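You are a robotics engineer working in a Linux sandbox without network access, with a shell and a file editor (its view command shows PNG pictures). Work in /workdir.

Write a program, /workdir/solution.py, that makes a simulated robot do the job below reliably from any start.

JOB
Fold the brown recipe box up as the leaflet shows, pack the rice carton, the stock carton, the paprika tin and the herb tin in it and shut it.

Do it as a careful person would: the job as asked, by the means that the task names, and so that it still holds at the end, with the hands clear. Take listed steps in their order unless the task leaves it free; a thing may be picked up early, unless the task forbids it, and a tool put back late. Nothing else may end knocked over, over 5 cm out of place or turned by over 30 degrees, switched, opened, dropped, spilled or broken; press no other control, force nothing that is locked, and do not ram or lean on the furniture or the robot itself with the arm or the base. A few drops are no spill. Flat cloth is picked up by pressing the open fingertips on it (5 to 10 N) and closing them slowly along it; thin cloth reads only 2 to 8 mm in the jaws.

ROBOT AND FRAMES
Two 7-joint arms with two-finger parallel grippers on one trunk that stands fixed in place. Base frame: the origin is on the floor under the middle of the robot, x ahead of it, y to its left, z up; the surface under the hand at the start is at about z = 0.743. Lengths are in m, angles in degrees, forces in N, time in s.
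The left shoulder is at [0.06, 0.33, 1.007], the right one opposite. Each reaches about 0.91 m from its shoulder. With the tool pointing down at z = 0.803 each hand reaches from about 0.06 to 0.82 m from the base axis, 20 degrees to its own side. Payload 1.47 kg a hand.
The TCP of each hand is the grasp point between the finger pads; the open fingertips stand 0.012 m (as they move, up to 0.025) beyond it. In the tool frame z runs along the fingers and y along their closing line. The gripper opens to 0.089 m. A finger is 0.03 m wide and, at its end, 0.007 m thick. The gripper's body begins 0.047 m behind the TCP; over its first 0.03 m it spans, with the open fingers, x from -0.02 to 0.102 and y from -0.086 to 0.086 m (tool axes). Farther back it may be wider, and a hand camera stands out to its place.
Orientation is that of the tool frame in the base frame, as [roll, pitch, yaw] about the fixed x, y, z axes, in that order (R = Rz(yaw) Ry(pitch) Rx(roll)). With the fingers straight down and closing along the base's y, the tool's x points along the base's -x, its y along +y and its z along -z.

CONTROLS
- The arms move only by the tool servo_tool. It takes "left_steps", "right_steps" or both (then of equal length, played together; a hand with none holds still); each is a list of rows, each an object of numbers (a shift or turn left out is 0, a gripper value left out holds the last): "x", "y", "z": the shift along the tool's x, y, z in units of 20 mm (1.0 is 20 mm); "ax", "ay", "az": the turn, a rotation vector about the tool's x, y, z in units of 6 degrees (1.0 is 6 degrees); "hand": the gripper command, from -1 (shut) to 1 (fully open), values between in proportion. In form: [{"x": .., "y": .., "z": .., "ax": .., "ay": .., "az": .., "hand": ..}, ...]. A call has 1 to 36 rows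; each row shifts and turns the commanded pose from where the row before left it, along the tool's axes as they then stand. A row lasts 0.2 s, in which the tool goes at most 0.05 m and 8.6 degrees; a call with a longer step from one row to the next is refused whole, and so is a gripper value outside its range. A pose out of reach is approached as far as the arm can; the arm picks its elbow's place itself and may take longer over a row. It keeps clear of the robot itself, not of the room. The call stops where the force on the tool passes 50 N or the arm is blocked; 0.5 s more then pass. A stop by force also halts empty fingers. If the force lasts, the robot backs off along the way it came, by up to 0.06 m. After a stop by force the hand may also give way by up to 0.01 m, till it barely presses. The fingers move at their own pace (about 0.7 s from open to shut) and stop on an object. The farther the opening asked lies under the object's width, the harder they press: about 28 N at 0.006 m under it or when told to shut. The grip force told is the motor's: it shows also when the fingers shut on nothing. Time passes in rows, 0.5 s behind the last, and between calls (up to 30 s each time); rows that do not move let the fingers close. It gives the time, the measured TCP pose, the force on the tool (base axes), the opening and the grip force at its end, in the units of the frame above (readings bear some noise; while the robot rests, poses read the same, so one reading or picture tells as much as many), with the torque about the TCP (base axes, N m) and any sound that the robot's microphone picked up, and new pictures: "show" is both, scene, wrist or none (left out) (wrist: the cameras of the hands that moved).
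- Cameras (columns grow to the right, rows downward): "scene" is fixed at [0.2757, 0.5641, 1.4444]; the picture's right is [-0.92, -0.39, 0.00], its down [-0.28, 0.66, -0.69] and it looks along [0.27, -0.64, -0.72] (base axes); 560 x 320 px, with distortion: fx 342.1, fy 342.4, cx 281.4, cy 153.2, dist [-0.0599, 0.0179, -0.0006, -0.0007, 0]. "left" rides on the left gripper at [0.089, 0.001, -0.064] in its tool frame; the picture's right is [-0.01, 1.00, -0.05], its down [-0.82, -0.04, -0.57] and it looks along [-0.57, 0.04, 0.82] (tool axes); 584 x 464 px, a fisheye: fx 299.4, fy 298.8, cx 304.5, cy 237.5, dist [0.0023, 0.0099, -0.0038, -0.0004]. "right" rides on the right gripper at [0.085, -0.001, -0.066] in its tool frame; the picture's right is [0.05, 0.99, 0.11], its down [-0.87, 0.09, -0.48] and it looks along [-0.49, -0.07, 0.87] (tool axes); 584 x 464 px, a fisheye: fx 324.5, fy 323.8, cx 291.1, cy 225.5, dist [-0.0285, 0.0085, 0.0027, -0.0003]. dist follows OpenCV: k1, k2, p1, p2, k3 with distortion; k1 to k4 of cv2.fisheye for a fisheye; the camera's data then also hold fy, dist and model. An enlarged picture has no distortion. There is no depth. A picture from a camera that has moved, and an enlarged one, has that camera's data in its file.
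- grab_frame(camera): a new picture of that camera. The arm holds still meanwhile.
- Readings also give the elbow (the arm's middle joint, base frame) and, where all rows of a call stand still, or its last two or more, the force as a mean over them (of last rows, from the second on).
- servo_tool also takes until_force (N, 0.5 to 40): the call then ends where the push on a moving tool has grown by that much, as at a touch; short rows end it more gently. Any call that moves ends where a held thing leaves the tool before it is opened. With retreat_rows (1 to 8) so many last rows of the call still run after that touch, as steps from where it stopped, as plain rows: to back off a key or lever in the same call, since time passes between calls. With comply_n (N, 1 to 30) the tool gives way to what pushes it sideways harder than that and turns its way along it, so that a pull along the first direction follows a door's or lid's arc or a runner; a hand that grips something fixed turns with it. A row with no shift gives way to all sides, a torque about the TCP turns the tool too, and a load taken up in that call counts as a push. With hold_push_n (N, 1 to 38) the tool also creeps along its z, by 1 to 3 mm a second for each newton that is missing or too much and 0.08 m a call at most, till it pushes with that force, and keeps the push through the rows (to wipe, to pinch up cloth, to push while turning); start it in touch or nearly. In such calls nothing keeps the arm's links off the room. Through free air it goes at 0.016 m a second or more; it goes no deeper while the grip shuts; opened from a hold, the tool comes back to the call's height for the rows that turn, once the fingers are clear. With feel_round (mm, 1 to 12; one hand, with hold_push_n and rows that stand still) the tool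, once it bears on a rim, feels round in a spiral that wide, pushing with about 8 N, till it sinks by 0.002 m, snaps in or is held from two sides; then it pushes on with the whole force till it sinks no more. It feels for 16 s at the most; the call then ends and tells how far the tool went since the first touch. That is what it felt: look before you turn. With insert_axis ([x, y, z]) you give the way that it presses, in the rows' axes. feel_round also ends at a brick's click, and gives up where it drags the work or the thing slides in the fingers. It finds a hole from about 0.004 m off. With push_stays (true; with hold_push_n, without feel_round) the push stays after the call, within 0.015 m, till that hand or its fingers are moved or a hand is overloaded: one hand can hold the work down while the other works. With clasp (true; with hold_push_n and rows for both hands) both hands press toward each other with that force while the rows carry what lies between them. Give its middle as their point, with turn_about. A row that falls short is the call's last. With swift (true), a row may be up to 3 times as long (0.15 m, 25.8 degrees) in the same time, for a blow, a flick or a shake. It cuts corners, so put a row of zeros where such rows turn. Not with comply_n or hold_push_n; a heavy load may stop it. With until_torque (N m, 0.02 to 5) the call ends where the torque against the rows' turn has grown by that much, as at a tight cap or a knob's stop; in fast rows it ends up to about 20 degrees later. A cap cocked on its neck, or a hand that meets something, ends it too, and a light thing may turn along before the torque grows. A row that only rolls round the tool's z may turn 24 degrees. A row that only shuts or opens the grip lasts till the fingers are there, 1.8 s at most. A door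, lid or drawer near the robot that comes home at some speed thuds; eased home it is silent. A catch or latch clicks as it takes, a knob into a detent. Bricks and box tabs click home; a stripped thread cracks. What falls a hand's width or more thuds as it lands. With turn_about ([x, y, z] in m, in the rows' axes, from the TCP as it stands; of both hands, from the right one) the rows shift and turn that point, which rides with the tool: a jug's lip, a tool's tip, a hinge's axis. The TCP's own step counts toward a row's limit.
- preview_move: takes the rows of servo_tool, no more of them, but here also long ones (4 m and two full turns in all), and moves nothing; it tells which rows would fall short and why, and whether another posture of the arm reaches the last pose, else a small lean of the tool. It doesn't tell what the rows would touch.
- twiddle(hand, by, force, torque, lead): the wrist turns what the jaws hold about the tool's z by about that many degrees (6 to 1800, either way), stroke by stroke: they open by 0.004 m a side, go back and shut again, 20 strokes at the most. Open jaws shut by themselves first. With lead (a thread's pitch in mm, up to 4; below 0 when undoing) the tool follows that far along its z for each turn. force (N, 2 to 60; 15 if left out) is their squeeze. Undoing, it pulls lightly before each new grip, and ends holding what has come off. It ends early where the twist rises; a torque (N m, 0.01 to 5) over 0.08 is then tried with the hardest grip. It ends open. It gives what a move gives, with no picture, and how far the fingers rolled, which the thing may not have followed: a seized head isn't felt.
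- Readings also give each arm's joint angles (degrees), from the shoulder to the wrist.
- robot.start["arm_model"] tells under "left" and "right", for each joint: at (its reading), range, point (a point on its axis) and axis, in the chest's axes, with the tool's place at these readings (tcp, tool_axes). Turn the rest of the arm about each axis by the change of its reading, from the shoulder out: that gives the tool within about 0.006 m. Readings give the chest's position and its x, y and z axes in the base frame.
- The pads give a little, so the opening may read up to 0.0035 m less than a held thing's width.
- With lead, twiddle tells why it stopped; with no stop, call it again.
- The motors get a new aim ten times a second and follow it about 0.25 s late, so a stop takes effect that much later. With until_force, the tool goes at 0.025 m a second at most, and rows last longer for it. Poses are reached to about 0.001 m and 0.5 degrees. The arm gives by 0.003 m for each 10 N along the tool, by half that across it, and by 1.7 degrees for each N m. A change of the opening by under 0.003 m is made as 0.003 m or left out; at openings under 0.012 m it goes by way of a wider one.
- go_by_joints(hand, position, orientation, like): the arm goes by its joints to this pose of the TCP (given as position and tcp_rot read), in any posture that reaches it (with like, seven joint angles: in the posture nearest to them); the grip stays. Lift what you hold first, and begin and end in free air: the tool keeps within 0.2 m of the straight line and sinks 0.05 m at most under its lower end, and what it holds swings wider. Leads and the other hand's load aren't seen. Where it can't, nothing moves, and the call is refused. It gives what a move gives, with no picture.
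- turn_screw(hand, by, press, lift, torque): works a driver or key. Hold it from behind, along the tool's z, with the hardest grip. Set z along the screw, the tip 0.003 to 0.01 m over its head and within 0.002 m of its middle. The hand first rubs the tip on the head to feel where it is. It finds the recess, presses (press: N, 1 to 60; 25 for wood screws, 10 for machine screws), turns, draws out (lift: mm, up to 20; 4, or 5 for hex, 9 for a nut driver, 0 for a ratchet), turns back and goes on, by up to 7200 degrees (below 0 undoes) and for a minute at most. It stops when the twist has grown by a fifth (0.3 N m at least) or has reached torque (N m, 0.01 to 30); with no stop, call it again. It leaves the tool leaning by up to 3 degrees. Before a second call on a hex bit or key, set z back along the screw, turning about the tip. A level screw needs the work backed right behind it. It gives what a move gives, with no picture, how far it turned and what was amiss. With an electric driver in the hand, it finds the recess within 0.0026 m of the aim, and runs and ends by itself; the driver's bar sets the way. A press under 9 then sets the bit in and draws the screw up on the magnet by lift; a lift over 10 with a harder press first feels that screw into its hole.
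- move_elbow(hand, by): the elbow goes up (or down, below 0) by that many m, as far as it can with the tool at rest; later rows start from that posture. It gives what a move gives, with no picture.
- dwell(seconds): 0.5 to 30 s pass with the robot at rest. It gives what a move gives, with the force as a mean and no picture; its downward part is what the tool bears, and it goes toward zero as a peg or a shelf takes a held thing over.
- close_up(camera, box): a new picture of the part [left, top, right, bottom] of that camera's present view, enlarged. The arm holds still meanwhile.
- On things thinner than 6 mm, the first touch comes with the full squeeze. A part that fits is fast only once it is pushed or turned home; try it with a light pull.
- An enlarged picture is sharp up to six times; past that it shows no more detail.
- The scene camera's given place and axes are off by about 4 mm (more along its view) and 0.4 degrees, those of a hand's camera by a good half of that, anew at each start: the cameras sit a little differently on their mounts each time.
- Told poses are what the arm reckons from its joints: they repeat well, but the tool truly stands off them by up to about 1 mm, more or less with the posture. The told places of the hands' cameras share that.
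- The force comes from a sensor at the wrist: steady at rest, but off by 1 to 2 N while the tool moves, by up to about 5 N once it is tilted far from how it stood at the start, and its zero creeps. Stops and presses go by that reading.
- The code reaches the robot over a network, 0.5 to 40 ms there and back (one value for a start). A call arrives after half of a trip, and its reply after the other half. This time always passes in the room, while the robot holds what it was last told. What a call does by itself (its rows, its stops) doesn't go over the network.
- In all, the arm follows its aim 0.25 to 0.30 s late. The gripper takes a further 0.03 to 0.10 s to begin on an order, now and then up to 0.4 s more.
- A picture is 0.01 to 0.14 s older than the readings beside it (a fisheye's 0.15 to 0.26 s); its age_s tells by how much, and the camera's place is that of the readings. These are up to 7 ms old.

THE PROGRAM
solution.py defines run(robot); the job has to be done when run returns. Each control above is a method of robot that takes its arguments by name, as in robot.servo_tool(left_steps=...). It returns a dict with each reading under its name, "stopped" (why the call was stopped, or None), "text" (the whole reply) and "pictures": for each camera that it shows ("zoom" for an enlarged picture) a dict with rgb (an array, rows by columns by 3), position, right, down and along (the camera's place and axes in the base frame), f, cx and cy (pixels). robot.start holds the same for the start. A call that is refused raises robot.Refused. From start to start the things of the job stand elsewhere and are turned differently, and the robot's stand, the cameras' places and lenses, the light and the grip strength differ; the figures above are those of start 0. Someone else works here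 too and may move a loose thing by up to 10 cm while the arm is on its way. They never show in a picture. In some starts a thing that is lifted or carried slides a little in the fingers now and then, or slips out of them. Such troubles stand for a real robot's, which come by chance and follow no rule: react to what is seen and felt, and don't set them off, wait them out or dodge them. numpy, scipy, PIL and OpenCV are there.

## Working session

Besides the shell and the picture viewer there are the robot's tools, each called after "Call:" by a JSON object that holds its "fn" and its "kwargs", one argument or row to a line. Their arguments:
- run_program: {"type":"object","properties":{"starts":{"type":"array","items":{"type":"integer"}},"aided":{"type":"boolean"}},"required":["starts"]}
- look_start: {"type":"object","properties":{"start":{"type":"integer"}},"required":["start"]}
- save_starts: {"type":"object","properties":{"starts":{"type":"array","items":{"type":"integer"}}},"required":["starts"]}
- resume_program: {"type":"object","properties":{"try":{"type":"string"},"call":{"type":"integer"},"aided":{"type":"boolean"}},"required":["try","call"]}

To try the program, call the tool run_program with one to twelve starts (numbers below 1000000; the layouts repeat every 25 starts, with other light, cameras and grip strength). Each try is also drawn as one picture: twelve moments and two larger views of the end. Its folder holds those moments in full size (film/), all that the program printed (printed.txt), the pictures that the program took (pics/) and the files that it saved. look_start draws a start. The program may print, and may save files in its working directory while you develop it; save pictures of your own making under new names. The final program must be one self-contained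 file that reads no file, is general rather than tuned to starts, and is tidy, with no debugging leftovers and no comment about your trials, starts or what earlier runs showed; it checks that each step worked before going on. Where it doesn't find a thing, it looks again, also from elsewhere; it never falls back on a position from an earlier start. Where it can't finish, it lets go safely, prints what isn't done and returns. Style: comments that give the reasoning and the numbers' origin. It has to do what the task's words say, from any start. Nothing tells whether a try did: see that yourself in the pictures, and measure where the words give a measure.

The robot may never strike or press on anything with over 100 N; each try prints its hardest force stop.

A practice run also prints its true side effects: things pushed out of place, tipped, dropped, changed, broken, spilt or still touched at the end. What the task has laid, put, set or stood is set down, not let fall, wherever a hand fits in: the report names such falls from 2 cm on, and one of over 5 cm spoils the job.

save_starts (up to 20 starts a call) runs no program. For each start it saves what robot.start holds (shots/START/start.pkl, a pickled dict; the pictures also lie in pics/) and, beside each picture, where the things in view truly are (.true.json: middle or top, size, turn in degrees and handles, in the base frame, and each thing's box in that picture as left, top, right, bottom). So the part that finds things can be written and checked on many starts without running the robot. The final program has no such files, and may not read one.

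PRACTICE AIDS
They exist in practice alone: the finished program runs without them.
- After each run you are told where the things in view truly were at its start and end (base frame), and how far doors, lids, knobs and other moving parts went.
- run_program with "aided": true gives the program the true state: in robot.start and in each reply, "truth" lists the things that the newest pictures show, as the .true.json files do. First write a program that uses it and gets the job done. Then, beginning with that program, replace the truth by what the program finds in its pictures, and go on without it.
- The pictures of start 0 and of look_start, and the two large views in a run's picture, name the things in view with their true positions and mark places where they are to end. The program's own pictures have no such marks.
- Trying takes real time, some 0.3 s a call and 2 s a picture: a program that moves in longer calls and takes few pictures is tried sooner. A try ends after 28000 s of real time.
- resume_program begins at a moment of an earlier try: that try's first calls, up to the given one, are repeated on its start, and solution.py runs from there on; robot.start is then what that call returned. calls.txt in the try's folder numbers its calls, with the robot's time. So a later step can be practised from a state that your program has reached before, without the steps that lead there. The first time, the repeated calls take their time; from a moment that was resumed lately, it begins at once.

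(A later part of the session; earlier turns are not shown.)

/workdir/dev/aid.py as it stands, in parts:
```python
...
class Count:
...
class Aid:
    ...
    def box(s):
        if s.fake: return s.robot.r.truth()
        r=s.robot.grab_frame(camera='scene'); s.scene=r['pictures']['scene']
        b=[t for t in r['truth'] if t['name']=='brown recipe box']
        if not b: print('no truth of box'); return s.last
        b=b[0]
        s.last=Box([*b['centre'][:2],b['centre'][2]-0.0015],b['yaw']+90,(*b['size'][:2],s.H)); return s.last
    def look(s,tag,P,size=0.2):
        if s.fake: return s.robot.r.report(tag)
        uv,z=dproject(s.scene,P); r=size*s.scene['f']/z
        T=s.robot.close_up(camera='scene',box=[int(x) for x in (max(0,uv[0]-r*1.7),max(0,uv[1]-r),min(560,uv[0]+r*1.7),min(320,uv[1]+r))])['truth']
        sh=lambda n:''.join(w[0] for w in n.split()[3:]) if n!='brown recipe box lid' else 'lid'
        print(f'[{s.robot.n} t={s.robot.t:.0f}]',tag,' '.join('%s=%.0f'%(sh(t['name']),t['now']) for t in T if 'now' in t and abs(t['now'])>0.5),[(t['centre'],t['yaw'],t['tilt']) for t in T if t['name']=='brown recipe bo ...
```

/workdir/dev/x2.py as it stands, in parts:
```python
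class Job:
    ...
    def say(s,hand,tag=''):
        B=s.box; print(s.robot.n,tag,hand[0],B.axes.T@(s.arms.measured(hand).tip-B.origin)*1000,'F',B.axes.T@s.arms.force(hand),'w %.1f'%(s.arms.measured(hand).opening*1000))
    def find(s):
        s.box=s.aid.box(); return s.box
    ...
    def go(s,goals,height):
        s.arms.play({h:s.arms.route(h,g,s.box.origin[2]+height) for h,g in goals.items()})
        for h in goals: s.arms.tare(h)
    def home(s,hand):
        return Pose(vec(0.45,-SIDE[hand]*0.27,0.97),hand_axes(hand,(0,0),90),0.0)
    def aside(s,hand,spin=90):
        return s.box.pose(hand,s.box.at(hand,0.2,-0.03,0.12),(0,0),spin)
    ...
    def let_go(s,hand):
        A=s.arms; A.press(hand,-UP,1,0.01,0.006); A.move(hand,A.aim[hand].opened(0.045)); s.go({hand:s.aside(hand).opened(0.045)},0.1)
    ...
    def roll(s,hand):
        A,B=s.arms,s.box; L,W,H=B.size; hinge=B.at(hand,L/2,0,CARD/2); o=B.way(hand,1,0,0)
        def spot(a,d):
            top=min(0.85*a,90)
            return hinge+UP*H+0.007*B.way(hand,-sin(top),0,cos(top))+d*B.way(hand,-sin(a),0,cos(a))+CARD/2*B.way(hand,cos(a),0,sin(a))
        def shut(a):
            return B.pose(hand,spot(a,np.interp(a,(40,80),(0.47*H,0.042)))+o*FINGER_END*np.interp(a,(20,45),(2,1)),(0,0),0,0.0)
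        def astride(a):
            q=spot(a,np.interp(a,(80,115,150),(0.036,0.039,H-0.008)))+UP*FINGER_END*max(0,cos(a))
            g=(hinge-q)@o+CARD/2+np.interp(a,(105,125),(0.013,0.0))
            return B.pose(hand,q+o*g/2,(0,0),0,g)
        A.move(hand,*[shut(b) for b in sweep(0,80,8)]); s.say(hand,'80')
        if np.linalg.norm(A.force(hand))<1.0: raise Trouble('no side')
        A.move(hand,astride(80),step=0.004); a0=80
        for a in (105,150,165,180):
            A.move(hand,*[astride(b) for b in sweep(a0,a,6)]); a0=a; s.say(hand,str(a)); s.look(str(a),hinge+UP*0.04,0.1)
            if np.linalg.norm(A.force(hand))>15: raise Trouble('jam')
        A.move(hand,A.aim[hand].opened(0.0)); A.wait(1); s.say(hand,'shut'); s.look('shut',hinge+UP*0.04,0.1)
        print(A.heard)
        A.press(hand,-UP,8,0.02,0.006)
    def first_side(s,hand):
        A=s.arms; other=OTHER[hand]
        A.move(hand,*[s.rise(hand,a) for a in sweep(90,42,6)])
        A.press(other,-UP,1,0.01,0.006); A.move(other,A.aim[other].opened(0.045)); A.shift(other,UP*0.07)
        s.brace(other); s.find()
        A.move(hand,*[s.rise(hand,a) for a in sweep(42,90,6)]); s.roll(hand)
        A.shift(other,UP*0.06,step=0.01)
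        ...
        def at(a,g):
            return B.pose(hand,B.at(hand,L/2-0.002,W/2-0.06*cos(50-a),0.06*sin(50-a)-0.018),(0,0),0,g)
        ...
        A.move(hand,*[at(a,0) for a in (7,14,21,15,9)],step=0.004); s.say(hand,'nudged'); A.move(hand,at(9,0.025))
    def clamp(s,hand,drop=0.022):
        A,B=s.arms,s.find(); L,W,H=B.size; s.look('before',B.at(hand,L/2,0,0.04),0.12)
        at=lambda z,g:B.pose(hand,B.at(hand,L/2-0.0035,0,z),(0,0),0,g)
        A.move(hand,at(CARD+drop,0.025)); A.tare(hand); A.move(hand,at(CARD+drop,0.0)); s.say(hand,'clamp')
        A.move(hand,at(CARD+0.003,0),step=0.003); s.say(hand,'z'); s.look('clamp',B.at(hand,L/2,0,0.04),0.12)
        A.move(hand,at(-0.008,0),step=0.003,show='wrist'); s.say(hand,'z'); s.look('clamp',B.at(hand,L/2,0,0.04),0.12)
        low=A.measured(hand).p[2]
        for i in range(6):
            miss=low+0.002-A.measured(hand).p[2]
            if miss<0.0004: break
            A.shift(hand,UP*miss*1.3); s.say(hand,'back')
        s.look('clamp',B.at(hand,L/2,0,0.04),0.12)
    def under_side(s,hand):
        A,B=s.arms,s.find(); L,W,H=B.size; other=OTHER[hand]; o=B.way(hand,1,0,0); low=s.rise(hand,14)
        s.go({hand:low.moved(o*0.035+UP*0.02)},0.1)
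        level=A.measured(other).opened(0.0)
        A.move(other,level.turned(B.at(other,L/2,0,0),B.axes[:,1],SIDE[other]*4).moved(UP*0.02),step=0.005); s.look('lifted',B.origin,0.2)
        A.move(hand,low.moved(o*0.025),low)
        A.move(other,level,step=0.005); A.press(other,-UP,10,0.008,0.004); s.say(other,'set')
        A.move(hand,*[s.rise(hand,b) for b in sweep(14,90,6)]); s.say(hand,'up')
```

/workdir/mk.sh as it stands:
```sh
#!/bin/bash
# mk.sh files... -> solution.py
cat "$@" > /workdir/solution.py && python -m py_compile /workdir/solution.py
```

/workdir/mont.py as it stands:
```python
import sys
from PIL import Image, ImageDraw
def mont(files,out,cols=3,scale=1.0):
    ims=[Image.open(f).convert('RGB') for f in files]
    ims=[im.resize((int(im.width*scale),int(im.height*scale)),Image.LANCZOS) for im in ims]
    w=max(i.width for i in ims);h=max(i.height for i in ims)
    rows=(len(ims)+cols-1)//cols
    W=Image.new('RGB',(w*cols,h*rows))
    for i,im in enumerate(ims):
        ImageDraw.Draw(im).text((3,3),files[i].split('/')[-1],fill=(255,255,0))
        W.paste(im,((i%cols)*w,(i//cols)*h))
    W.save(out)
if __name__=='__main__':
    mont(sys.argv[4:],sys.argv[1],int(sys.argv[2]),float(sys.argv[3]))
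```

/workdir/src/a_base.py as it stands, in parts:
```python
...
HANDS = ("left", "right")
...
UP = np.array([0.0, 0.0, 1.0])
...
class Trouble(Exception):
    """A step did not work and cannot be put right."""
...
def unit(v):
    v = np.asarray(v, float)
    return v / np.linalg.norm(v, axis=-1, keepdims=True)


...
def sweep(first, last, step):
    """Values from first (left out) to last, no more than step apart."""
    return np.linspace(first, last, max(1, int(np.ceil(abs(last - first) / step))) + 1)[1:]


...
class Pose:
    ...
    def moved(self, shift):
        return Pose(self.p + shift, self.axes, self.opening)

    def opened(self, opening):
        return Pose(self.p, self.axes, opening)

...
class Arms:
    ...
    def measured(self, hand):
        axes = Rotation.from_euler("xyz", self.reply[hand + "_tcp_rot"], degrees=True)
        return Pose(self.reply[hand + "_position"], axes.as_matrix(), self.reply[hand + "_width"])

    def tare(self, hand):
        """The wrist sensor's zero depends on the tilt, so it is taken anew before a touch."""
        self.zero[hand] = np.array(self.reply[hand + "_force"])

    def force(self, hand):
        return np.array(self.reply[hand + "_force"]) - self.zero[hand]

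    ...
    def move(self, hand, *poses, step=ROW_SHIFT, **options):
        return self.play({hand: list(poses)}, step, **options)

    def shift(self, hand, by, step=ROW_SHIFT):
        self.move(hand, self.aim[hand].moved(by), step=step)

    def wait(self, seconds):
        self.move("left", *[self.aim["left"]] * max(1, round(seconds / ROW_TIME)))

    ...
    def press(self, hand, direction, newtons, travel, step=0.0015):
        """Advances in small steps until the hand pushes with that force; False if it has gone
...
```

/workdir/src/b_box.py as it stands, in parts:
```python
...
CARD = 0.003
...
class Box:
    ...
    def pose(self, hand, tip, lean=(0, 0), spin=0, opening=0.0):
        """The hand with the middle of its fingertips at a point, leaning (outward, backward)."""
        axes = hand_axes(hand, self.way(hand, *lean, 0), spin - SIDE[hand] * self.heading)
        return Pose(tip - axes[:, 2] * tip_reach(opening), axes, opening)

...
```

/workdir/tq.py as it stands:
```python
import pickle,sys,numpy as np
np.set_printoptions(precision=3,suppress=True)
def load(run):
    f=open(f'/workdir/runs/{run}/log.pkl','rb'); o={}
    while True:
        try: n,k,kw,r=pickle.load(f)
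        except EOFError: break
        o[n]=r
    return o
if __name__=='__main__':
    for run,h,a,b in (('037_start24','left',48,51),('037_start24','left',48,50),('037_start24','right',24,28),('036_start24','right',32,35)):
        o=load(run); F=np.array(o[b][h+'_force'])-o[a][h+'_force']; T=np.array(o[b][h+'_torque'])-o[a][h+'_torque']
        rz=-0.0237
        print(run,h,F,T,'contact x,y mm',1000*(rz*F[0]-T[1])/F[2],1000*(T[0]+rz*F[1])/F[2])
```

View /workdir/v/a.png

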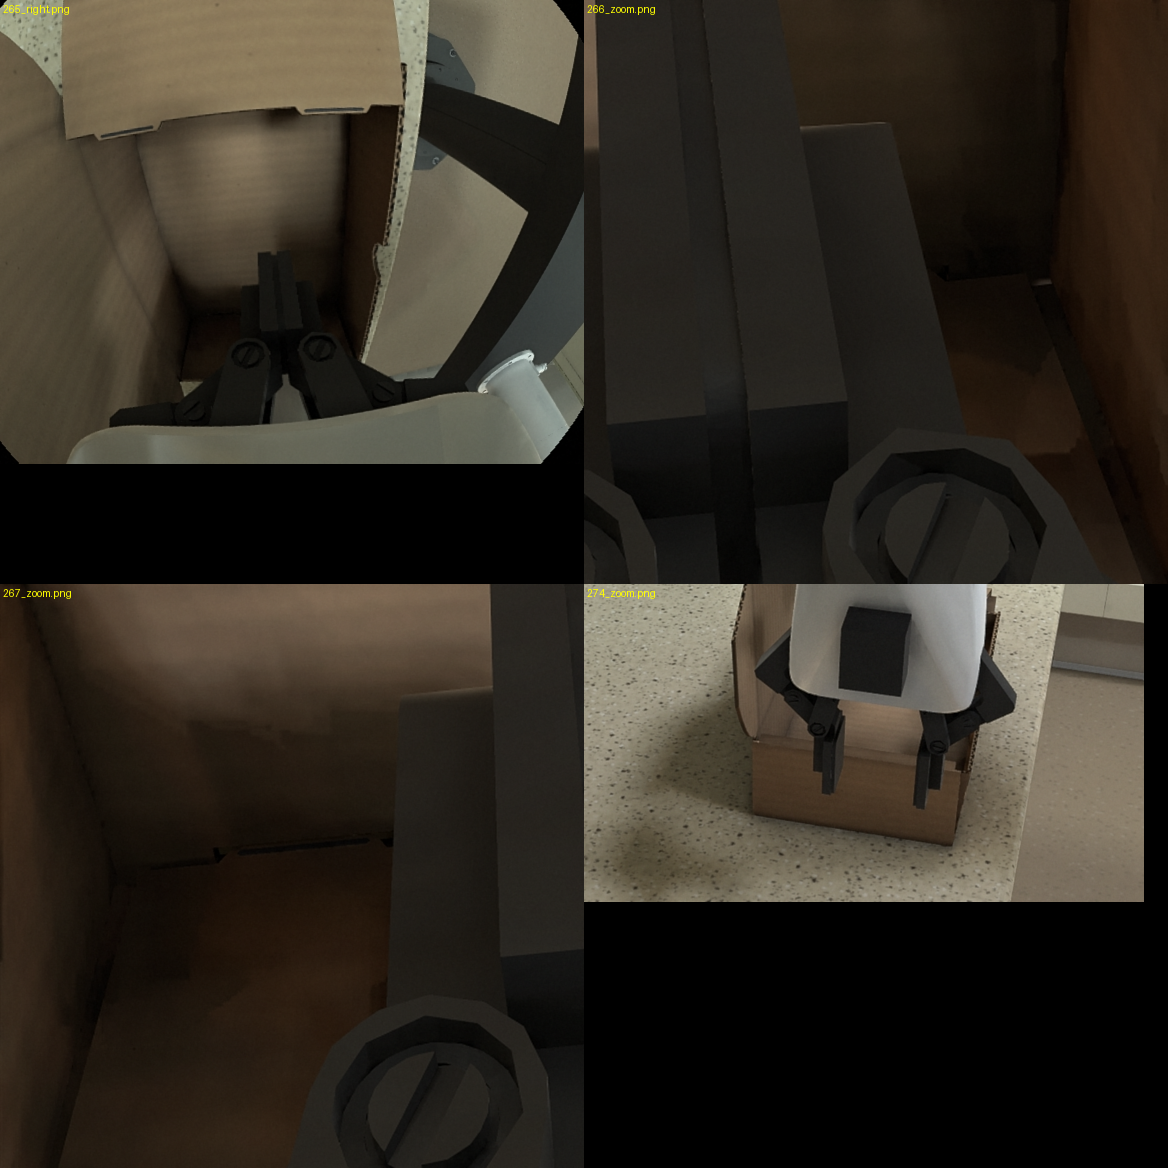

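```bash
cd /workdir && python - <<'E'
from tq import *
o=load('039_start24')
for n,r in o.items():
    if n>=11: print(n,r['time_s'],r['left_width'],r['left_grasp_force'],r['left_position'],r['left_force'],r.get('heard'))
E
ls runs/039_start24/film
```

```text
11 457.4 0.0224 19.8 [0.5067, 0.0891, 0.7799] [0.1, -3.9, 10.8] None
13 458.2 0.0224 19.2 [0.5067, 0.0892, 0.7799] [0.1, -3.9, 10.6] None
14 459.8 0.0216 21.9 [0.5067, 0.0896, 0.78] [-1.7, -2.8, 11.3] None
16 460.6 0.0212 20.9 [0.5066, 0.0901, 0.78] [-0.5, -3.8, 8.7] None
17 461.3 0.0212 20.5 [0.5066, 0.0903, 0.78] [-0.3, -3.3, 8.7] None
18 462.1 0.0208 19.4 [0.5066, 0.0906, 0.78] [-0.9, -2.9, 9.1] None
19 464.2 0.0184 21.8 [0.5066, 0.0914, 0.7799] [-0.6, -0.8, 10.1] None
20 465.0 0.0176 20.9 [0.5066, 0.0916, 0.7799] [-1.0, -0.4, 9.7] None
21 465.7 0.0164 17.2 [0.5063, 0.092, 0.78] [-1.1, -0.1, 10.1] None
22 466.5 0.0149 14.8 [0.5063, 0.0924, 0.7799] [-2.3, 0.6, 10.7] None
23 467.8 0.0092 23.8 [0.5064, 0.0941, 0.7795] [-3.4, 1.7, 10.9] None
24 468.9 0.0092 23.9 [0.5064, 0.0941, 0.7794] [-0.8, 1.1, 9.2] None
25 473.3 0.0092 23.9 [0.5066, 0.0936, 0.779] [1.4, 0.2, 5.8] None
26 479.1 0.0092 24.0 [0.5061, 0.0934, 0.7786] [-1.3, 0.1, 7.1] None
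30 480.0 0.0092 23.5 [0.5062, 0.0935, 0.7788] [-0.6, 0.1, 4.1] None
31 480.8 0.0092 23.6 [0.5059, 0.0938, 0.7789] [1.2, -0.4, 2.7] None
32 481.5 0.0092 23.4 [0.5045, 0.0944, 0.779] [0.1, 0.0, 2.1] None
33 482.3 0.0092 23.3 [0.5045, 0.0944, 0.779] [-0.4, 0.4, 1.7] None
34 483.9 0.0452 0.1 [0.5045, 0.0944, 0.779] [0.0, 0.2, 0.3] None
35 487.4 0.0452 0.1 [0.4657, 0.1903, 0.8819] [0.0, 0.1, 0.2] None
00_439s.png
01_439s.png
02_444s.png
03_444s.png
04_444s.png
05_444s.png
06_468s.png
07_468s.png
08_468s.png
09_468s.png
10_487s.png
11_487s.png
```

View /workdir/runs/039_start24/film.png

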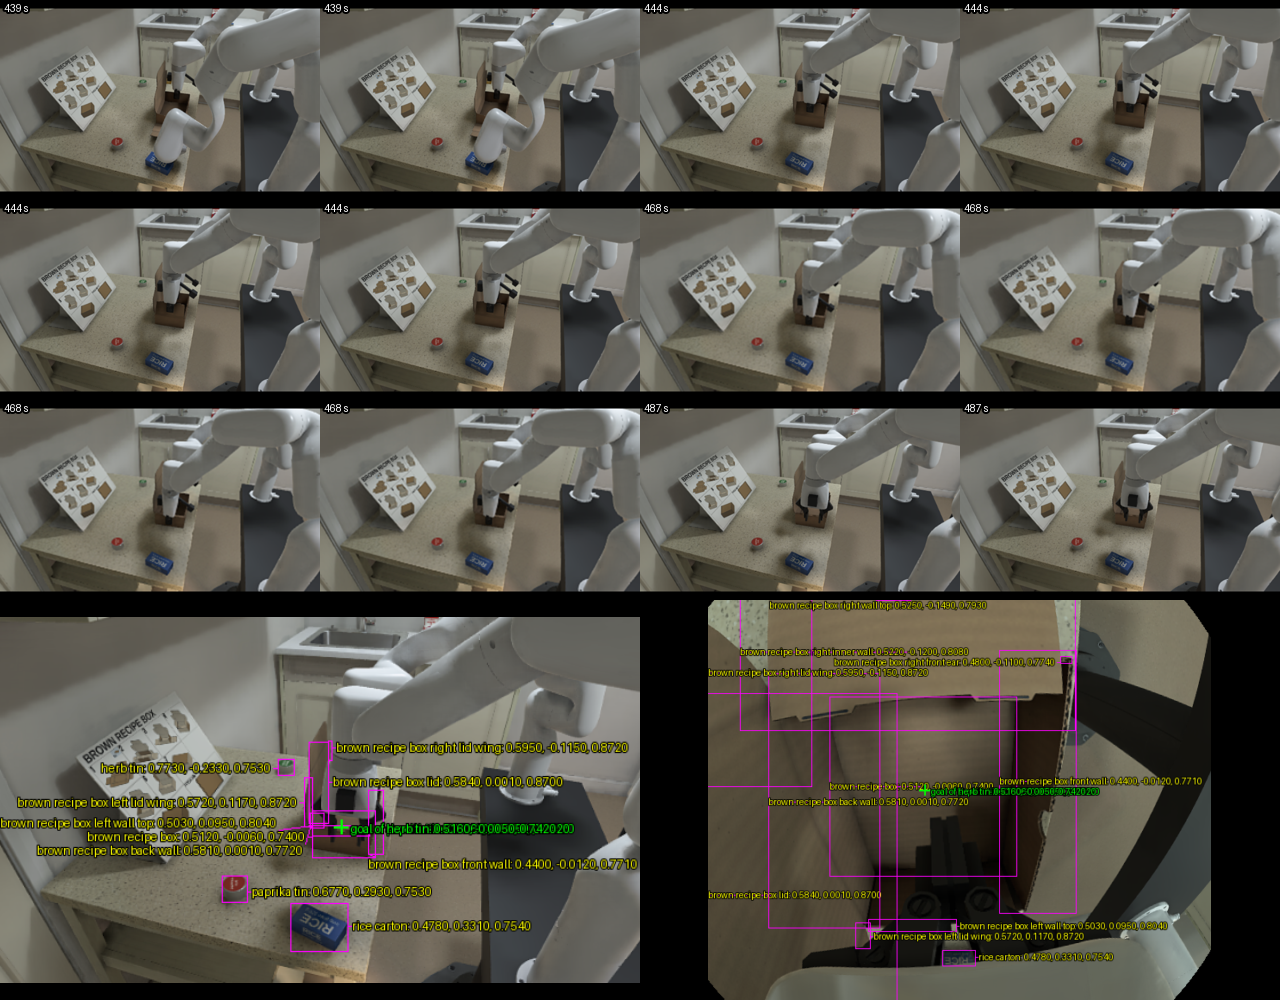

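```bash
cd /workdir
cat >> dev/x2.py <<'E'
    def seat(s,hand):
        A,B=s.arms,s.find(); L,W,H=B.size; P=B.at(hand,L/2,0,0.04)
        s.go({hand:B.pose(hand,B.at(hand,L/2-0.007,0,H+0.012),(0,0),0)},0.085)
        for f in (10,20,32):
            A.press(hand,-UP,f,0.02,0.006); s.say(hand,'seat'); s.look('seat',P,0.1); print(A.heard)
        A.shift(hand,UP*0.03); s.look('seated',P,0.1)
E
cat > dev/r4.py <<'E'
def run(robot):
    robot=Count(robot); J=Job(robot); A=J.arms; B=J.box; L,W,H=B.size
    J.go({'right':J.aside('right')},0.16)
    J.seat('left')
    J.go({'left':B.pose('left',B.at('left',L/2-0.02,-0.01,0.11),(0,0),90,0.08)},0.12)
    r=robot.grab_frame(camera='left'); p=r['pictures']['left']; print([(t['name'][16:],t['now']) for t in r['truth'] if 'now' in t])
    for P in (B.at('left',L/2-0.007,-0.036,0.003),B.at('left',L/2-0.007,0.036,0.003)):
        d=unit(P-p['position']); x,y,z=d@p['right'],d@p['down'],d@p['along']; th=np.arccos(z); r=np.hypot(x,y)
        u,v=p['cx']+p['f']*th*x/r,p['cy']+p['f']*th*y/r
        robot.close_up(camera='left',box=[int(u-70),int(v-40),int(u+70),int(v+40)])
E
./mk.sh src/a_base.py src/b_box.py dev/aid.py dev/x2.py dev/r4.py
```

```text
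(no output)
```

Call:
{"fn": "resume_program", "kwargs": {
  "try": "039_start24",
  "call": 229,
  "aided": true
}}

```text
start 24: the program ran to its end; ended at 507 s after 20 calls; force stops 0; side effects: none; picture: runs/040_start24/film.png
truly, at the start (base frame, m): brown recipe box middle [0.54, -0.01, 0.74], turned -92.0 degrees; rice carton middle [0.478, 0.331, 0.754], turned -102.0 degrees; brown recipe box inside top [0.544, -0.01, 0.742], turned -92.0 degrees; stock carton middle [0.523, -0.268, 0.751], turned -84.0 degrees; paprika tin middle [0.677, 0.293, 0.753], turned -62.0 degrees; herb tin middle [0.773, -0.233, 0.753], turned -84.0 degrees; brown recipe box right front ear middle [0.437, -0.138, 0.74], turned to -0.0 degrees (shut 90.0, open 0.0); brown recipe box right outer wall middle [0.536, -0.146, 0.74], turned to 0.0 degrees (shut 90.0, open 0.0); brown recipe box right wall top middle [0.534, -0.181, 0.74], turned to 0.0 degrees (shut 90.0, open 0.0); brown recipe box front wall middle [0.44, -0.006, 0.74], turned to 0.0 degrees (shut 90.0, open 0.0); brown recipe box right inner wall middle [0.533, -0.215, 0.74], turned to 0.0 degrees (shut 90.0, open 0.0); brown recipe box right back ear middle [0.634, -0.144, 0.74], turned to 0.0 degrees (shut 90.0, open 0.0); brown recipe box left front ear middle [0.445, 0.125, 0.74], turned to -0.0 degrees (shut 90.0, open 0.0); brown recipe box back wall middle [0.64, -0.013, 0.74], turned to -0.0 degrees (shut 90.0, open 0.0); brown recipe box left inner wall middle [0.546, 0.196, 0.74], turned to 0.0 degrees (shut 90.0, open 0.0); brown recipe box left wall top middle [0.545, 0.161, 0.74], turned to 0.0 degrees (shut 90.0, open 0.0)
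truly, at the end (base frame, m): brown recipe box middle [0.512, -0.004, 0.74], turned -85.0 degrees; rice carton middle [0.478, 0.331, 0.754], turned -102.0 degrees; brown recipe box inside top [0.516, -0.004, 0.742], turned -85.0 degrees; stock carton middle [0.641, -0.319, 0.751], turned -83.0 degrees; paprika tin middle [0.677, 0.293, 0.753], turned -62.0 degrees; herb tin middle [0.773, -0.233, 0.753], turned -84.0 degrees; brown recipe box left wall top middle [0.503, 0.096, 0.803], turned to 93.0 degrees (shut 90.0, open 0.0); brown recipe box left lid wing middle [0.575, 0.119, 0.872], turned to 3.3 degrees (shut 90.0, open 0.0); brown recipe box left inner wall middle [0.503, 0.093, 0.772], turned to 86.4 degrees (shut 90.0, open 0.0); brown recipe box left outer wall middle [0.502, 0.1, 0.772], turned to 89.6 degrees (shut 90.0, open 0.0); brown recipe box left front ear middle [0.464, 0.093, 0.772], turned to 89.6 degrees (shut 90.0, open 0.0); brown recipe box left back ear middle [0.541, 0.1, 0.772], turned to 89.6 degrees (shut 90.0, open 0.0); brown recipe box right wall top middle [0.525, -0.148, 0.793], turned to 34.1 degrees (shut 90.0, open 0.0); brown recipe box lid middle [0.587, 0.003, 0.87], turned to -0.8 degrees (shut 90.0, open 0.0); brown recipe box right inner wall middle [0.523, -0.119, 0.808], turned to 73.1 degrees (shut 90.0, open 0.0); brown recipe box right lid wing middle [0.598, -0.113, 0.872], turned to -1.5 degrees (shut 90.0, open 0.0)
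truly, parts that move: brown recipe box right front ear turns from 90 (shut) to 0 (open) degrees: -0 at the start, -0 to 90 on the way, 89.1 at the end; brown recipe box right outer wall turns from 90 (shut) to 0 (open) degrees: 0 at the start, 0 to 90.4 on the way, 51.6 at the end; brown recipe box right wall top turns from 90 (shut) to 0 (open) degrees: 0 at the start, 0 to 60 on the way, 34.1 at the end; brown recipe box front wall turns from 90 (shut) to 0 (open) degrees: 0 at the start, 0 to 89.2 on the way, 83.9 at the end; brown recipe box right inner wall turns from 90 (shut) to 0 (open) degrees: 0 at the start, 0 to 119.8 on the way, 73.1 at the end; brown recipe box right back ear turns from 90 (shut) to 0 (open) degrees: 0 at the start, 0 to 90 on the way, 86.3 at the end; brown recipe box left front ear turns from 90 (shut) to 0 (open) degrees: -0 at the start, -0 to 90 on the way, 89.6 at the end; brown recipe box back wall turns from 90 (shut) to 0 (open) degrees: -0 at the start, -0 to 90 on the way, 87.5 at the end
7 seat l [-95.9   0.1  66.8] F [-1.5 -2.7  8.6] w 0.0
[8 t=499] seat lwt=80 liw=99 low=90 lbe=90 lfe=90 llw=3 rwt=34 riw=73 lid=-1 bw=84 [([0.512, -0.006, 0.74], -85.0, 0)]

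10 seat l [-94.6   0.3  65.1] F [-2.3 -6.2 17.7] w 0.0
[11 t=501] seat lwt=92 liw=89 low=90 lbe=90 lfe=90 llw=3 rwt=34 riw=73 lid=-1 bw=87 [([0.512, -0.006, 0.74], -85.0, 0)]

13 seat l [-94.   2.  64.] F [-4.6 -9.5 29.7] w 0.0
[14 t=502] seat lwt=94 liw=86 low=90 lbe=90 lfe=90 llw=3 rwt=34 riw=73 lid=-1 bw=87 [([0.514, -0.006, 0.74], -85.0, 0)]

[16 t=503] seated lwt=93 liw=86 low=90 lbe=90 lfe=90 llw=3 rwt=34 riw=73 lid=-1 bw=88 [([0.512, -0.004, 0.74], -85.0, 0)]
[(' left wall top', 93.0), (' left lid wing', 3.3), (' left inner wall', 86.4), (' left outer wall', 89.6), (' left front ear', 89.6), (' left back ear', 89.6), (' right wall top', 34.1), (' lid', -0.8), (' right inner wall', 73.1), (' right lid wing', -1.5)]
```

```bash
cd /workdir && python - <<'E'
from tq import *
for run in ('039','040'):
  o=load(run+'_start24')
  for n,r in o.items():
    if any(w in r['text'] for w in ('click','heard','sound','thud')): print(run,n,r['text'][-200:])
E
P=runs/040_start24/pics; python mont.py v/a.png 2 1.0 $(ls $P/*left.png | tail -1) $(ls $P/*zoom.png | tail -3)
```

```text
(no output)
```

View /workdir/v/a.png

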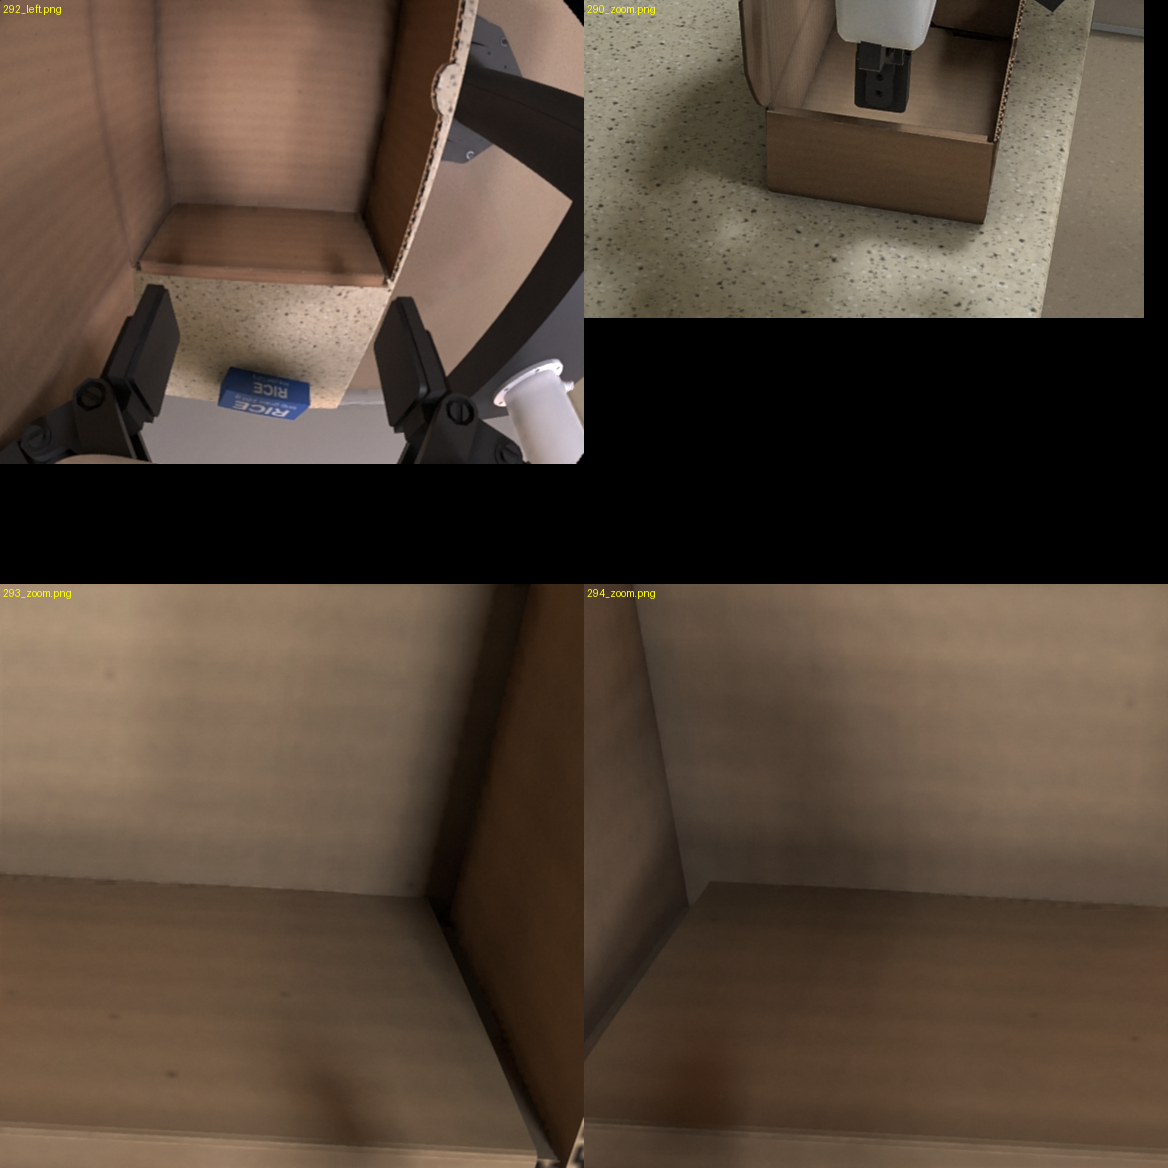

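```bash
cd /workdir
python - <<'E'
s=open('dev/x2.py').read()
a=s.index("    def clamp("); b=s.index("    def under_side(")
s=s[:a]+'''    def clamp(s,hand,drop=0.0145):
        A,B=s.arms,s.find(); L,W,H=B.size; s.look('before',B.at(hand,L/2,0,0.04),0.12)
        at=lambda z,g:B.pose(hand,B.at(hand,L/2-0.0035,0,z),(0,0),0,g)
        A.move(hand,at(CARD+drop,0.025)); A.tare(hand); A.move(hand,at(CARD+drop,0.0)); s.say(hand,'clamp')
        A.move(hand,at(-0.006,0),step=0.003); s.say(hand,'z'); s.look('clamp',B.at(hand,L/2,0,0.04),0.12)
'''+s[b:]
a=s.index("        A.move(hand,astride(80),step=0.004)"); b=s.index("    def first_side(")
s=s[:a]+'''        A.move(hand,astride(80),step=0.004); a0=80
        for a in (105,160):
            A.move(hand,*[astride(b) for b in sweep(a0,a,6)]); a0=a; s.say(hand,str(a)); s.look(str(a),hinge+UP*0.04,0.1)
            if np.linalg.norm(A.force(hand))>15: raise Trouble('jam')
        A.move(hand,*[astride(b).moved(UP*0.006*(b-160)/20) for b in sweep(160,180,4)]); s.say(hand,'180')
        A.move(hand,A.aim[hand].opened(0.0))
        for i in range(15):
            s.say(hand,'shut')
            if A.measured(hand).opening<0.0105: break
            A.shift(hand,UP*np.clip(A.force(hand)[2]/2500,-0.002,0.002)); A.wait(0.6)
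        s.look('shut',hinge+UP*0.04,0.1); print(A.heard)
        A.press(hand,-UP,8,0.02,0.006)
'''+s[b:]
s=s.replace("for f in (10,20,32):","for f in (25,):")
open('dev/x2.py','w').write(s)
E
cat > dev/r4.py <<'E'
def run(robot):
    robot=Count(robot); J=Job(robot); A=J.arms
    J.clamp('left')
    J.under_side('right'); J.roll('right')
    J.let_go('left'); J.under_side('left'); J.roll('left'); J.let_go('left'); J.seat('left'); J.let_go('right'); J.seat('right')
    J.go({h:J.home(h) for h in HANDS},0.1); J.look('end',J.box.origin,0.15)
E
./mk.sh src/a_base.py src/b_box.py dev/aid.py dev/x2.py dev/r4.py
```

```text
(no output)
```

Call:
{"fn": "resume_program", "kwargs": {
  "try": "036_start24",
  "call": 146,
  "aided": true
}}

```text
start 24: the program ran to its end; ended at 485 s after 80 calls; force stops 0; side effects: none; picture: runs/041_start24/film.png
truly, at the start (base frame, m): brown recipe box middle [0.54, -0.01, 0.74], turned -92.0 degrees; rice carton middle [0.478, 0.331, 0.754], turned -102.0 degrees; brown recipe box inside top [0.544, -0.01, 0.742], turned -92.0 degrees; stock carton middle [0.523, -0.268, 0.751], turned -84.0 degrees; paprika tin middle [0.677, 0.293, 0.753], turned -62.0 degrees; herb tin middle [0.773, -0.233, 0.753], turned -84.0 degrees; brown recipe box right front ear middle [0.437, -0.138, 0.74], turned to -0.0 degrees (shut 90.0, open 0.0); brown recipe box right outer wall middle [0.536, -0.146, 0.74], turned to 0.0 degrees (shut 90.0, open 0.0); brown recipe box right wall top middle [0.534, -0.181, 0.74], turned to 0.0 degrees (shut 90.0, open 0.0); brown recipe box front wall middle [0.44, -0.006, 0.74], turned to 0.0 degrees (shut 90.0, open 0.0); brown recipe box right inner wall middle [0.533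, -0.215, 0.74], turned to 0.0 degrees (shut 90.0, open 0.0); brown recipe box right back ear middle [0.634, -0.144, 0.74], turned to 0.0 degrees (shut 90.0, open 0.0); brown recipe box left front ear middle [0.445, 0.125, 0.74], turned to -0.0 degrees (shut 90.0, open 0.0); brown recipe box back wall middle [0.64, -0.013, 0.74], turned to -0.0 degrees (shut 90.0, open 0.0); brown recipe box left inner wall middle [0.546, 0.196, 0.74], turned to 0.0 degrees (shut 90.0, open 0.0); brown recipe box left wall top middle [0.545, 0.161, 0.74], turned to 0.0 degrees (shut 90.0, open 0.0)
truly, at the end (base frame, m): brown recipe box middle [0.513, -0.004, 0.74], turned -85.0 degrees; rice carton middle [0.478, 0.331, 0.754], turned -102.0 degrees; brown recipe box inside top [0.517, -0.004, 0.742], turned -85.0 degrees; stock carton middle [0.641, -0.319, 0.751], turned -83.0 degrees; paprika tin middle [0.677, 0.293, 0.753], turned -62.0 degrees; herb tin middle [0.773, -0.233, 0.753], turned -84.0 degrees; brown recipe box left lid wing middle [0.571, 0.118, 0.872], turned to 3.3 degrees (shut 90.0, open 0.0); brown recipe box right lid wing middle [0.592, -0.115, 0.872], turned to 0.0 degrees (shut 90.0, open 0.0); brown recipe box right wall top middle [0.521, -0.105, 0.804], turned to 87.1 degrees (shut 90.0, open 0.0); brown recipe box left wall top middle [0.504, 0.096, 0.803], turned to 93.0 degrees (shut 90.0, open 0.0); brown recipe box right front ear middle [0.483, -0.108, 0.771], turned to 89.6 degrees (shut 90.0, open 0.0); brown recipe box right outer wall middle [0.521, -0.108, 0.772], turned to 89.6 degrees (shut 90.0, open 0.0); brown recipe box left outer wall middle [0.504, 0.1, 0.772], turned to 89.6 degrees (shut 90.0, open 0.0); brown recipe box left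 front ear middle [0.466, 0.093, 0.771], turned to 89.6 degrees (shut 90.0, open 0.0); brown recipe box right inner wall middle [0.521, -0.101, 0.773], turned to 92.2 degrees (shut 90.0, open 0.0); brown recipe box left inner wall middle [0.504, 0.093, 0.772], turned to 86.3 degrees (shut 90.0, open 0.0)
truly, parts that move: brown recipe box right front ear turns from 90 (shut) to 0 (open) degrees: -0 at the start, -0 to 90.3 on the way, 89.6 at the end; brown recipe box right outer wall turns from 90 (shut) to 0 (open) degrees: 0 at the start, 0 to 90.4 on the way, 89.6 at the end; brown recipe box right wall top turns from 90 (shut) to 0 (open) degrees: 0 at the start, 0 to 87.1 on the way, 87.1 at the end; brown recipe box front wall turns from 90 (shut) to 0 (open) degrees: 0 at the start, 0 to 86.2 on the way, 86.2 at the end; brown recipe box right inner wall turns from 90 (shut) to 0 (open) degrees: 0 at the start, 0 to 109.8 on the way, 92.2 at the end; brown recipe box right back ear turns from 90 (shut) to 0 (open) degrees: 0 at the start, 0 to 90.3 on the way, 89.6 at the end; brown recipe box left front ear turns from 90 (shut) to 0 (open) degrees: -0 at the start, -0 to 92 on the way, 89.6 at the end; brown recipe box back wall turns from 90 (shut) to 0 (open) degrees: -0 at the start, -0 to 86.9 on the way, 86.6 at the end
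 0.3] w 0.0
16 80 r [62.5 -0.6 75.8] F [ 1.4 -0.4  2. ] w 0.0
18 105 r [88.6 -0.2 57.2] F [-0.2 -0.7  3.6] w 59.6
[19 t=412] 105 rwt=79 riw=25 lbe=91 lfe=91 row=90 rfe=90 rbe=90 [([0.513, -0.006, 0.74], -85.0, 0)]
20 160 r [91.8  0.5 13.6] F [1.7 0.4 3.9] w 29.1
[21 t=415] 160 riw=78 row=90 rwt=81 lbe=91 rbe=90 rfe=90 lfe=91 bw=87 [([0.513, -0.006, 0.74], -85.0, 0)]
22 180 r [101.1  -0.8  13.6] F [ 2.2  0.3 -0.1] w 10.8
23 shut r [101.6  -1.2  14.2] F [ 2.4  0.3 -0.1] w 9.2
[24 t=417] shut riw=110 row=90 rwt=70 lbe=91 rfe=90 rbe=90 lfe=91 bw=87 [([0.513, -0.006, 0.741], -86.0, 0)]

[34 t=429] lifted riw=110 row=90 rwt=70 rfe=90 rbe=90 fw=84 bw=86 [([0.512, -0.003, 0.766], -85.0, 4)]
38 set r [99.   0.1 13.1] F [ 1.  -1.8  9.4] w 9.2
39 up l [-118.5   -0.1   99.9] F [-0.5 -0.7 -0.6] w 0.0
40 80 l [-61.7  -0.5  76.5] F [-0.9 -0.9  1.2] w 0.0
42 105 l [-88.3  -0.2  57. ] F [ 0.4 -0.5  1.9] w 59.2
[43 t=445] 105 riw=109 row=90 lwt=88 liw=17 rwt=72 rfe=90 rbe=90 low=88 lfe=91 lbe=89 llw=3 [([0.514, -0.002, 0.74], -85.0, 0)]
44 160 l [-92.7   1.1  15.1] F [-2.7  0.4  4.6] w 27.6
[45 t=447] 160 riw=108 row=90 liw=65 low=90 lwt=94 rwt=72 rfe=90 rbe=90 lbe=90 lfe=92 bw=86 [([0.514, -0.003, 0.74], -85.0, 0)]
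46 180 l [-99.3  -0.4  15.8] F [1.4 1.4 0.8] w 16.8
47 shut l [-102.3   -0.2   15.9] F [-3.1 -1.1  3.5] w 9.6
[48 t=450] shut riw=108 row=90 liw=109 low=90 lwt=71 rwt=72 rfe=90 lbe=90 lfe=90 rbe=90 llw=3 [([0.514, -0.002, 0.74], -85.0, 0)]

   # 60 ['heard: click, click'] ['heard'] [43.6, 18.1, -16.4, 119.0, 7.5, 43.9, -152.5] [27.8, 25.0, -1.6, 118.4, 0.8, 36.2, -159.4]
62 seat l [-94.2   0.4  64.8] F [-3.5 -8.2 22.3] w 0.0
[63 t=466] seat riw=108 row=90 lwt=94 rwt=72 rfe=90 rbe=90 liw=86 low=90 lbe=90 lfe=90 llw=3 [([0.514, -0.002, 0.74], -85.0, 0)]
click, click
[65 t=467] seated riw=108 row=90 rwt=72 rfe=90 rbe=90 lwt=93 liw=86 low=90 llw=3 lfe=90 lbe=90 [([0.514, -0.002, 0.74], -85.0, 0)]
   # 73 ['heard: click, click'] ['heard'] [46.2, 16.5, -19.3, 118.5, 7.6, 46.4, -152.7] [26.6, 19.0, 0.0, 116.6, 0.2, 44.2, -158.7]
75 seat r [94.1  0.9 64.8] F [ 0.3 -7.  21.4] w 0.0
[76 t=479] seat rwt=87 lwt=93 riw=93 row=90 rbe=90 rfe=90 liw=86 low=90 llw=3 lbe=90 lfe=90 [([0.513, -0.003, 0.74], -85.0, 0)]
click, clickclick, click
[78 t=481] seated lwt=93 rwt=87 riw=92 liw=86 low=90 row=90 llw=3 lbe=90 rbe=90 lfe=90 [([0.513, -0.004, 0.74], -85.0, 0)]
[80 t=484] end llw=3 rwt=87 lwt=93 rfe=90 row=90 low=90 lfe=90 riw=92 liw=86 lbe=90 [([0.513, -0.004, 0.74], -85.0, 0)]
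```

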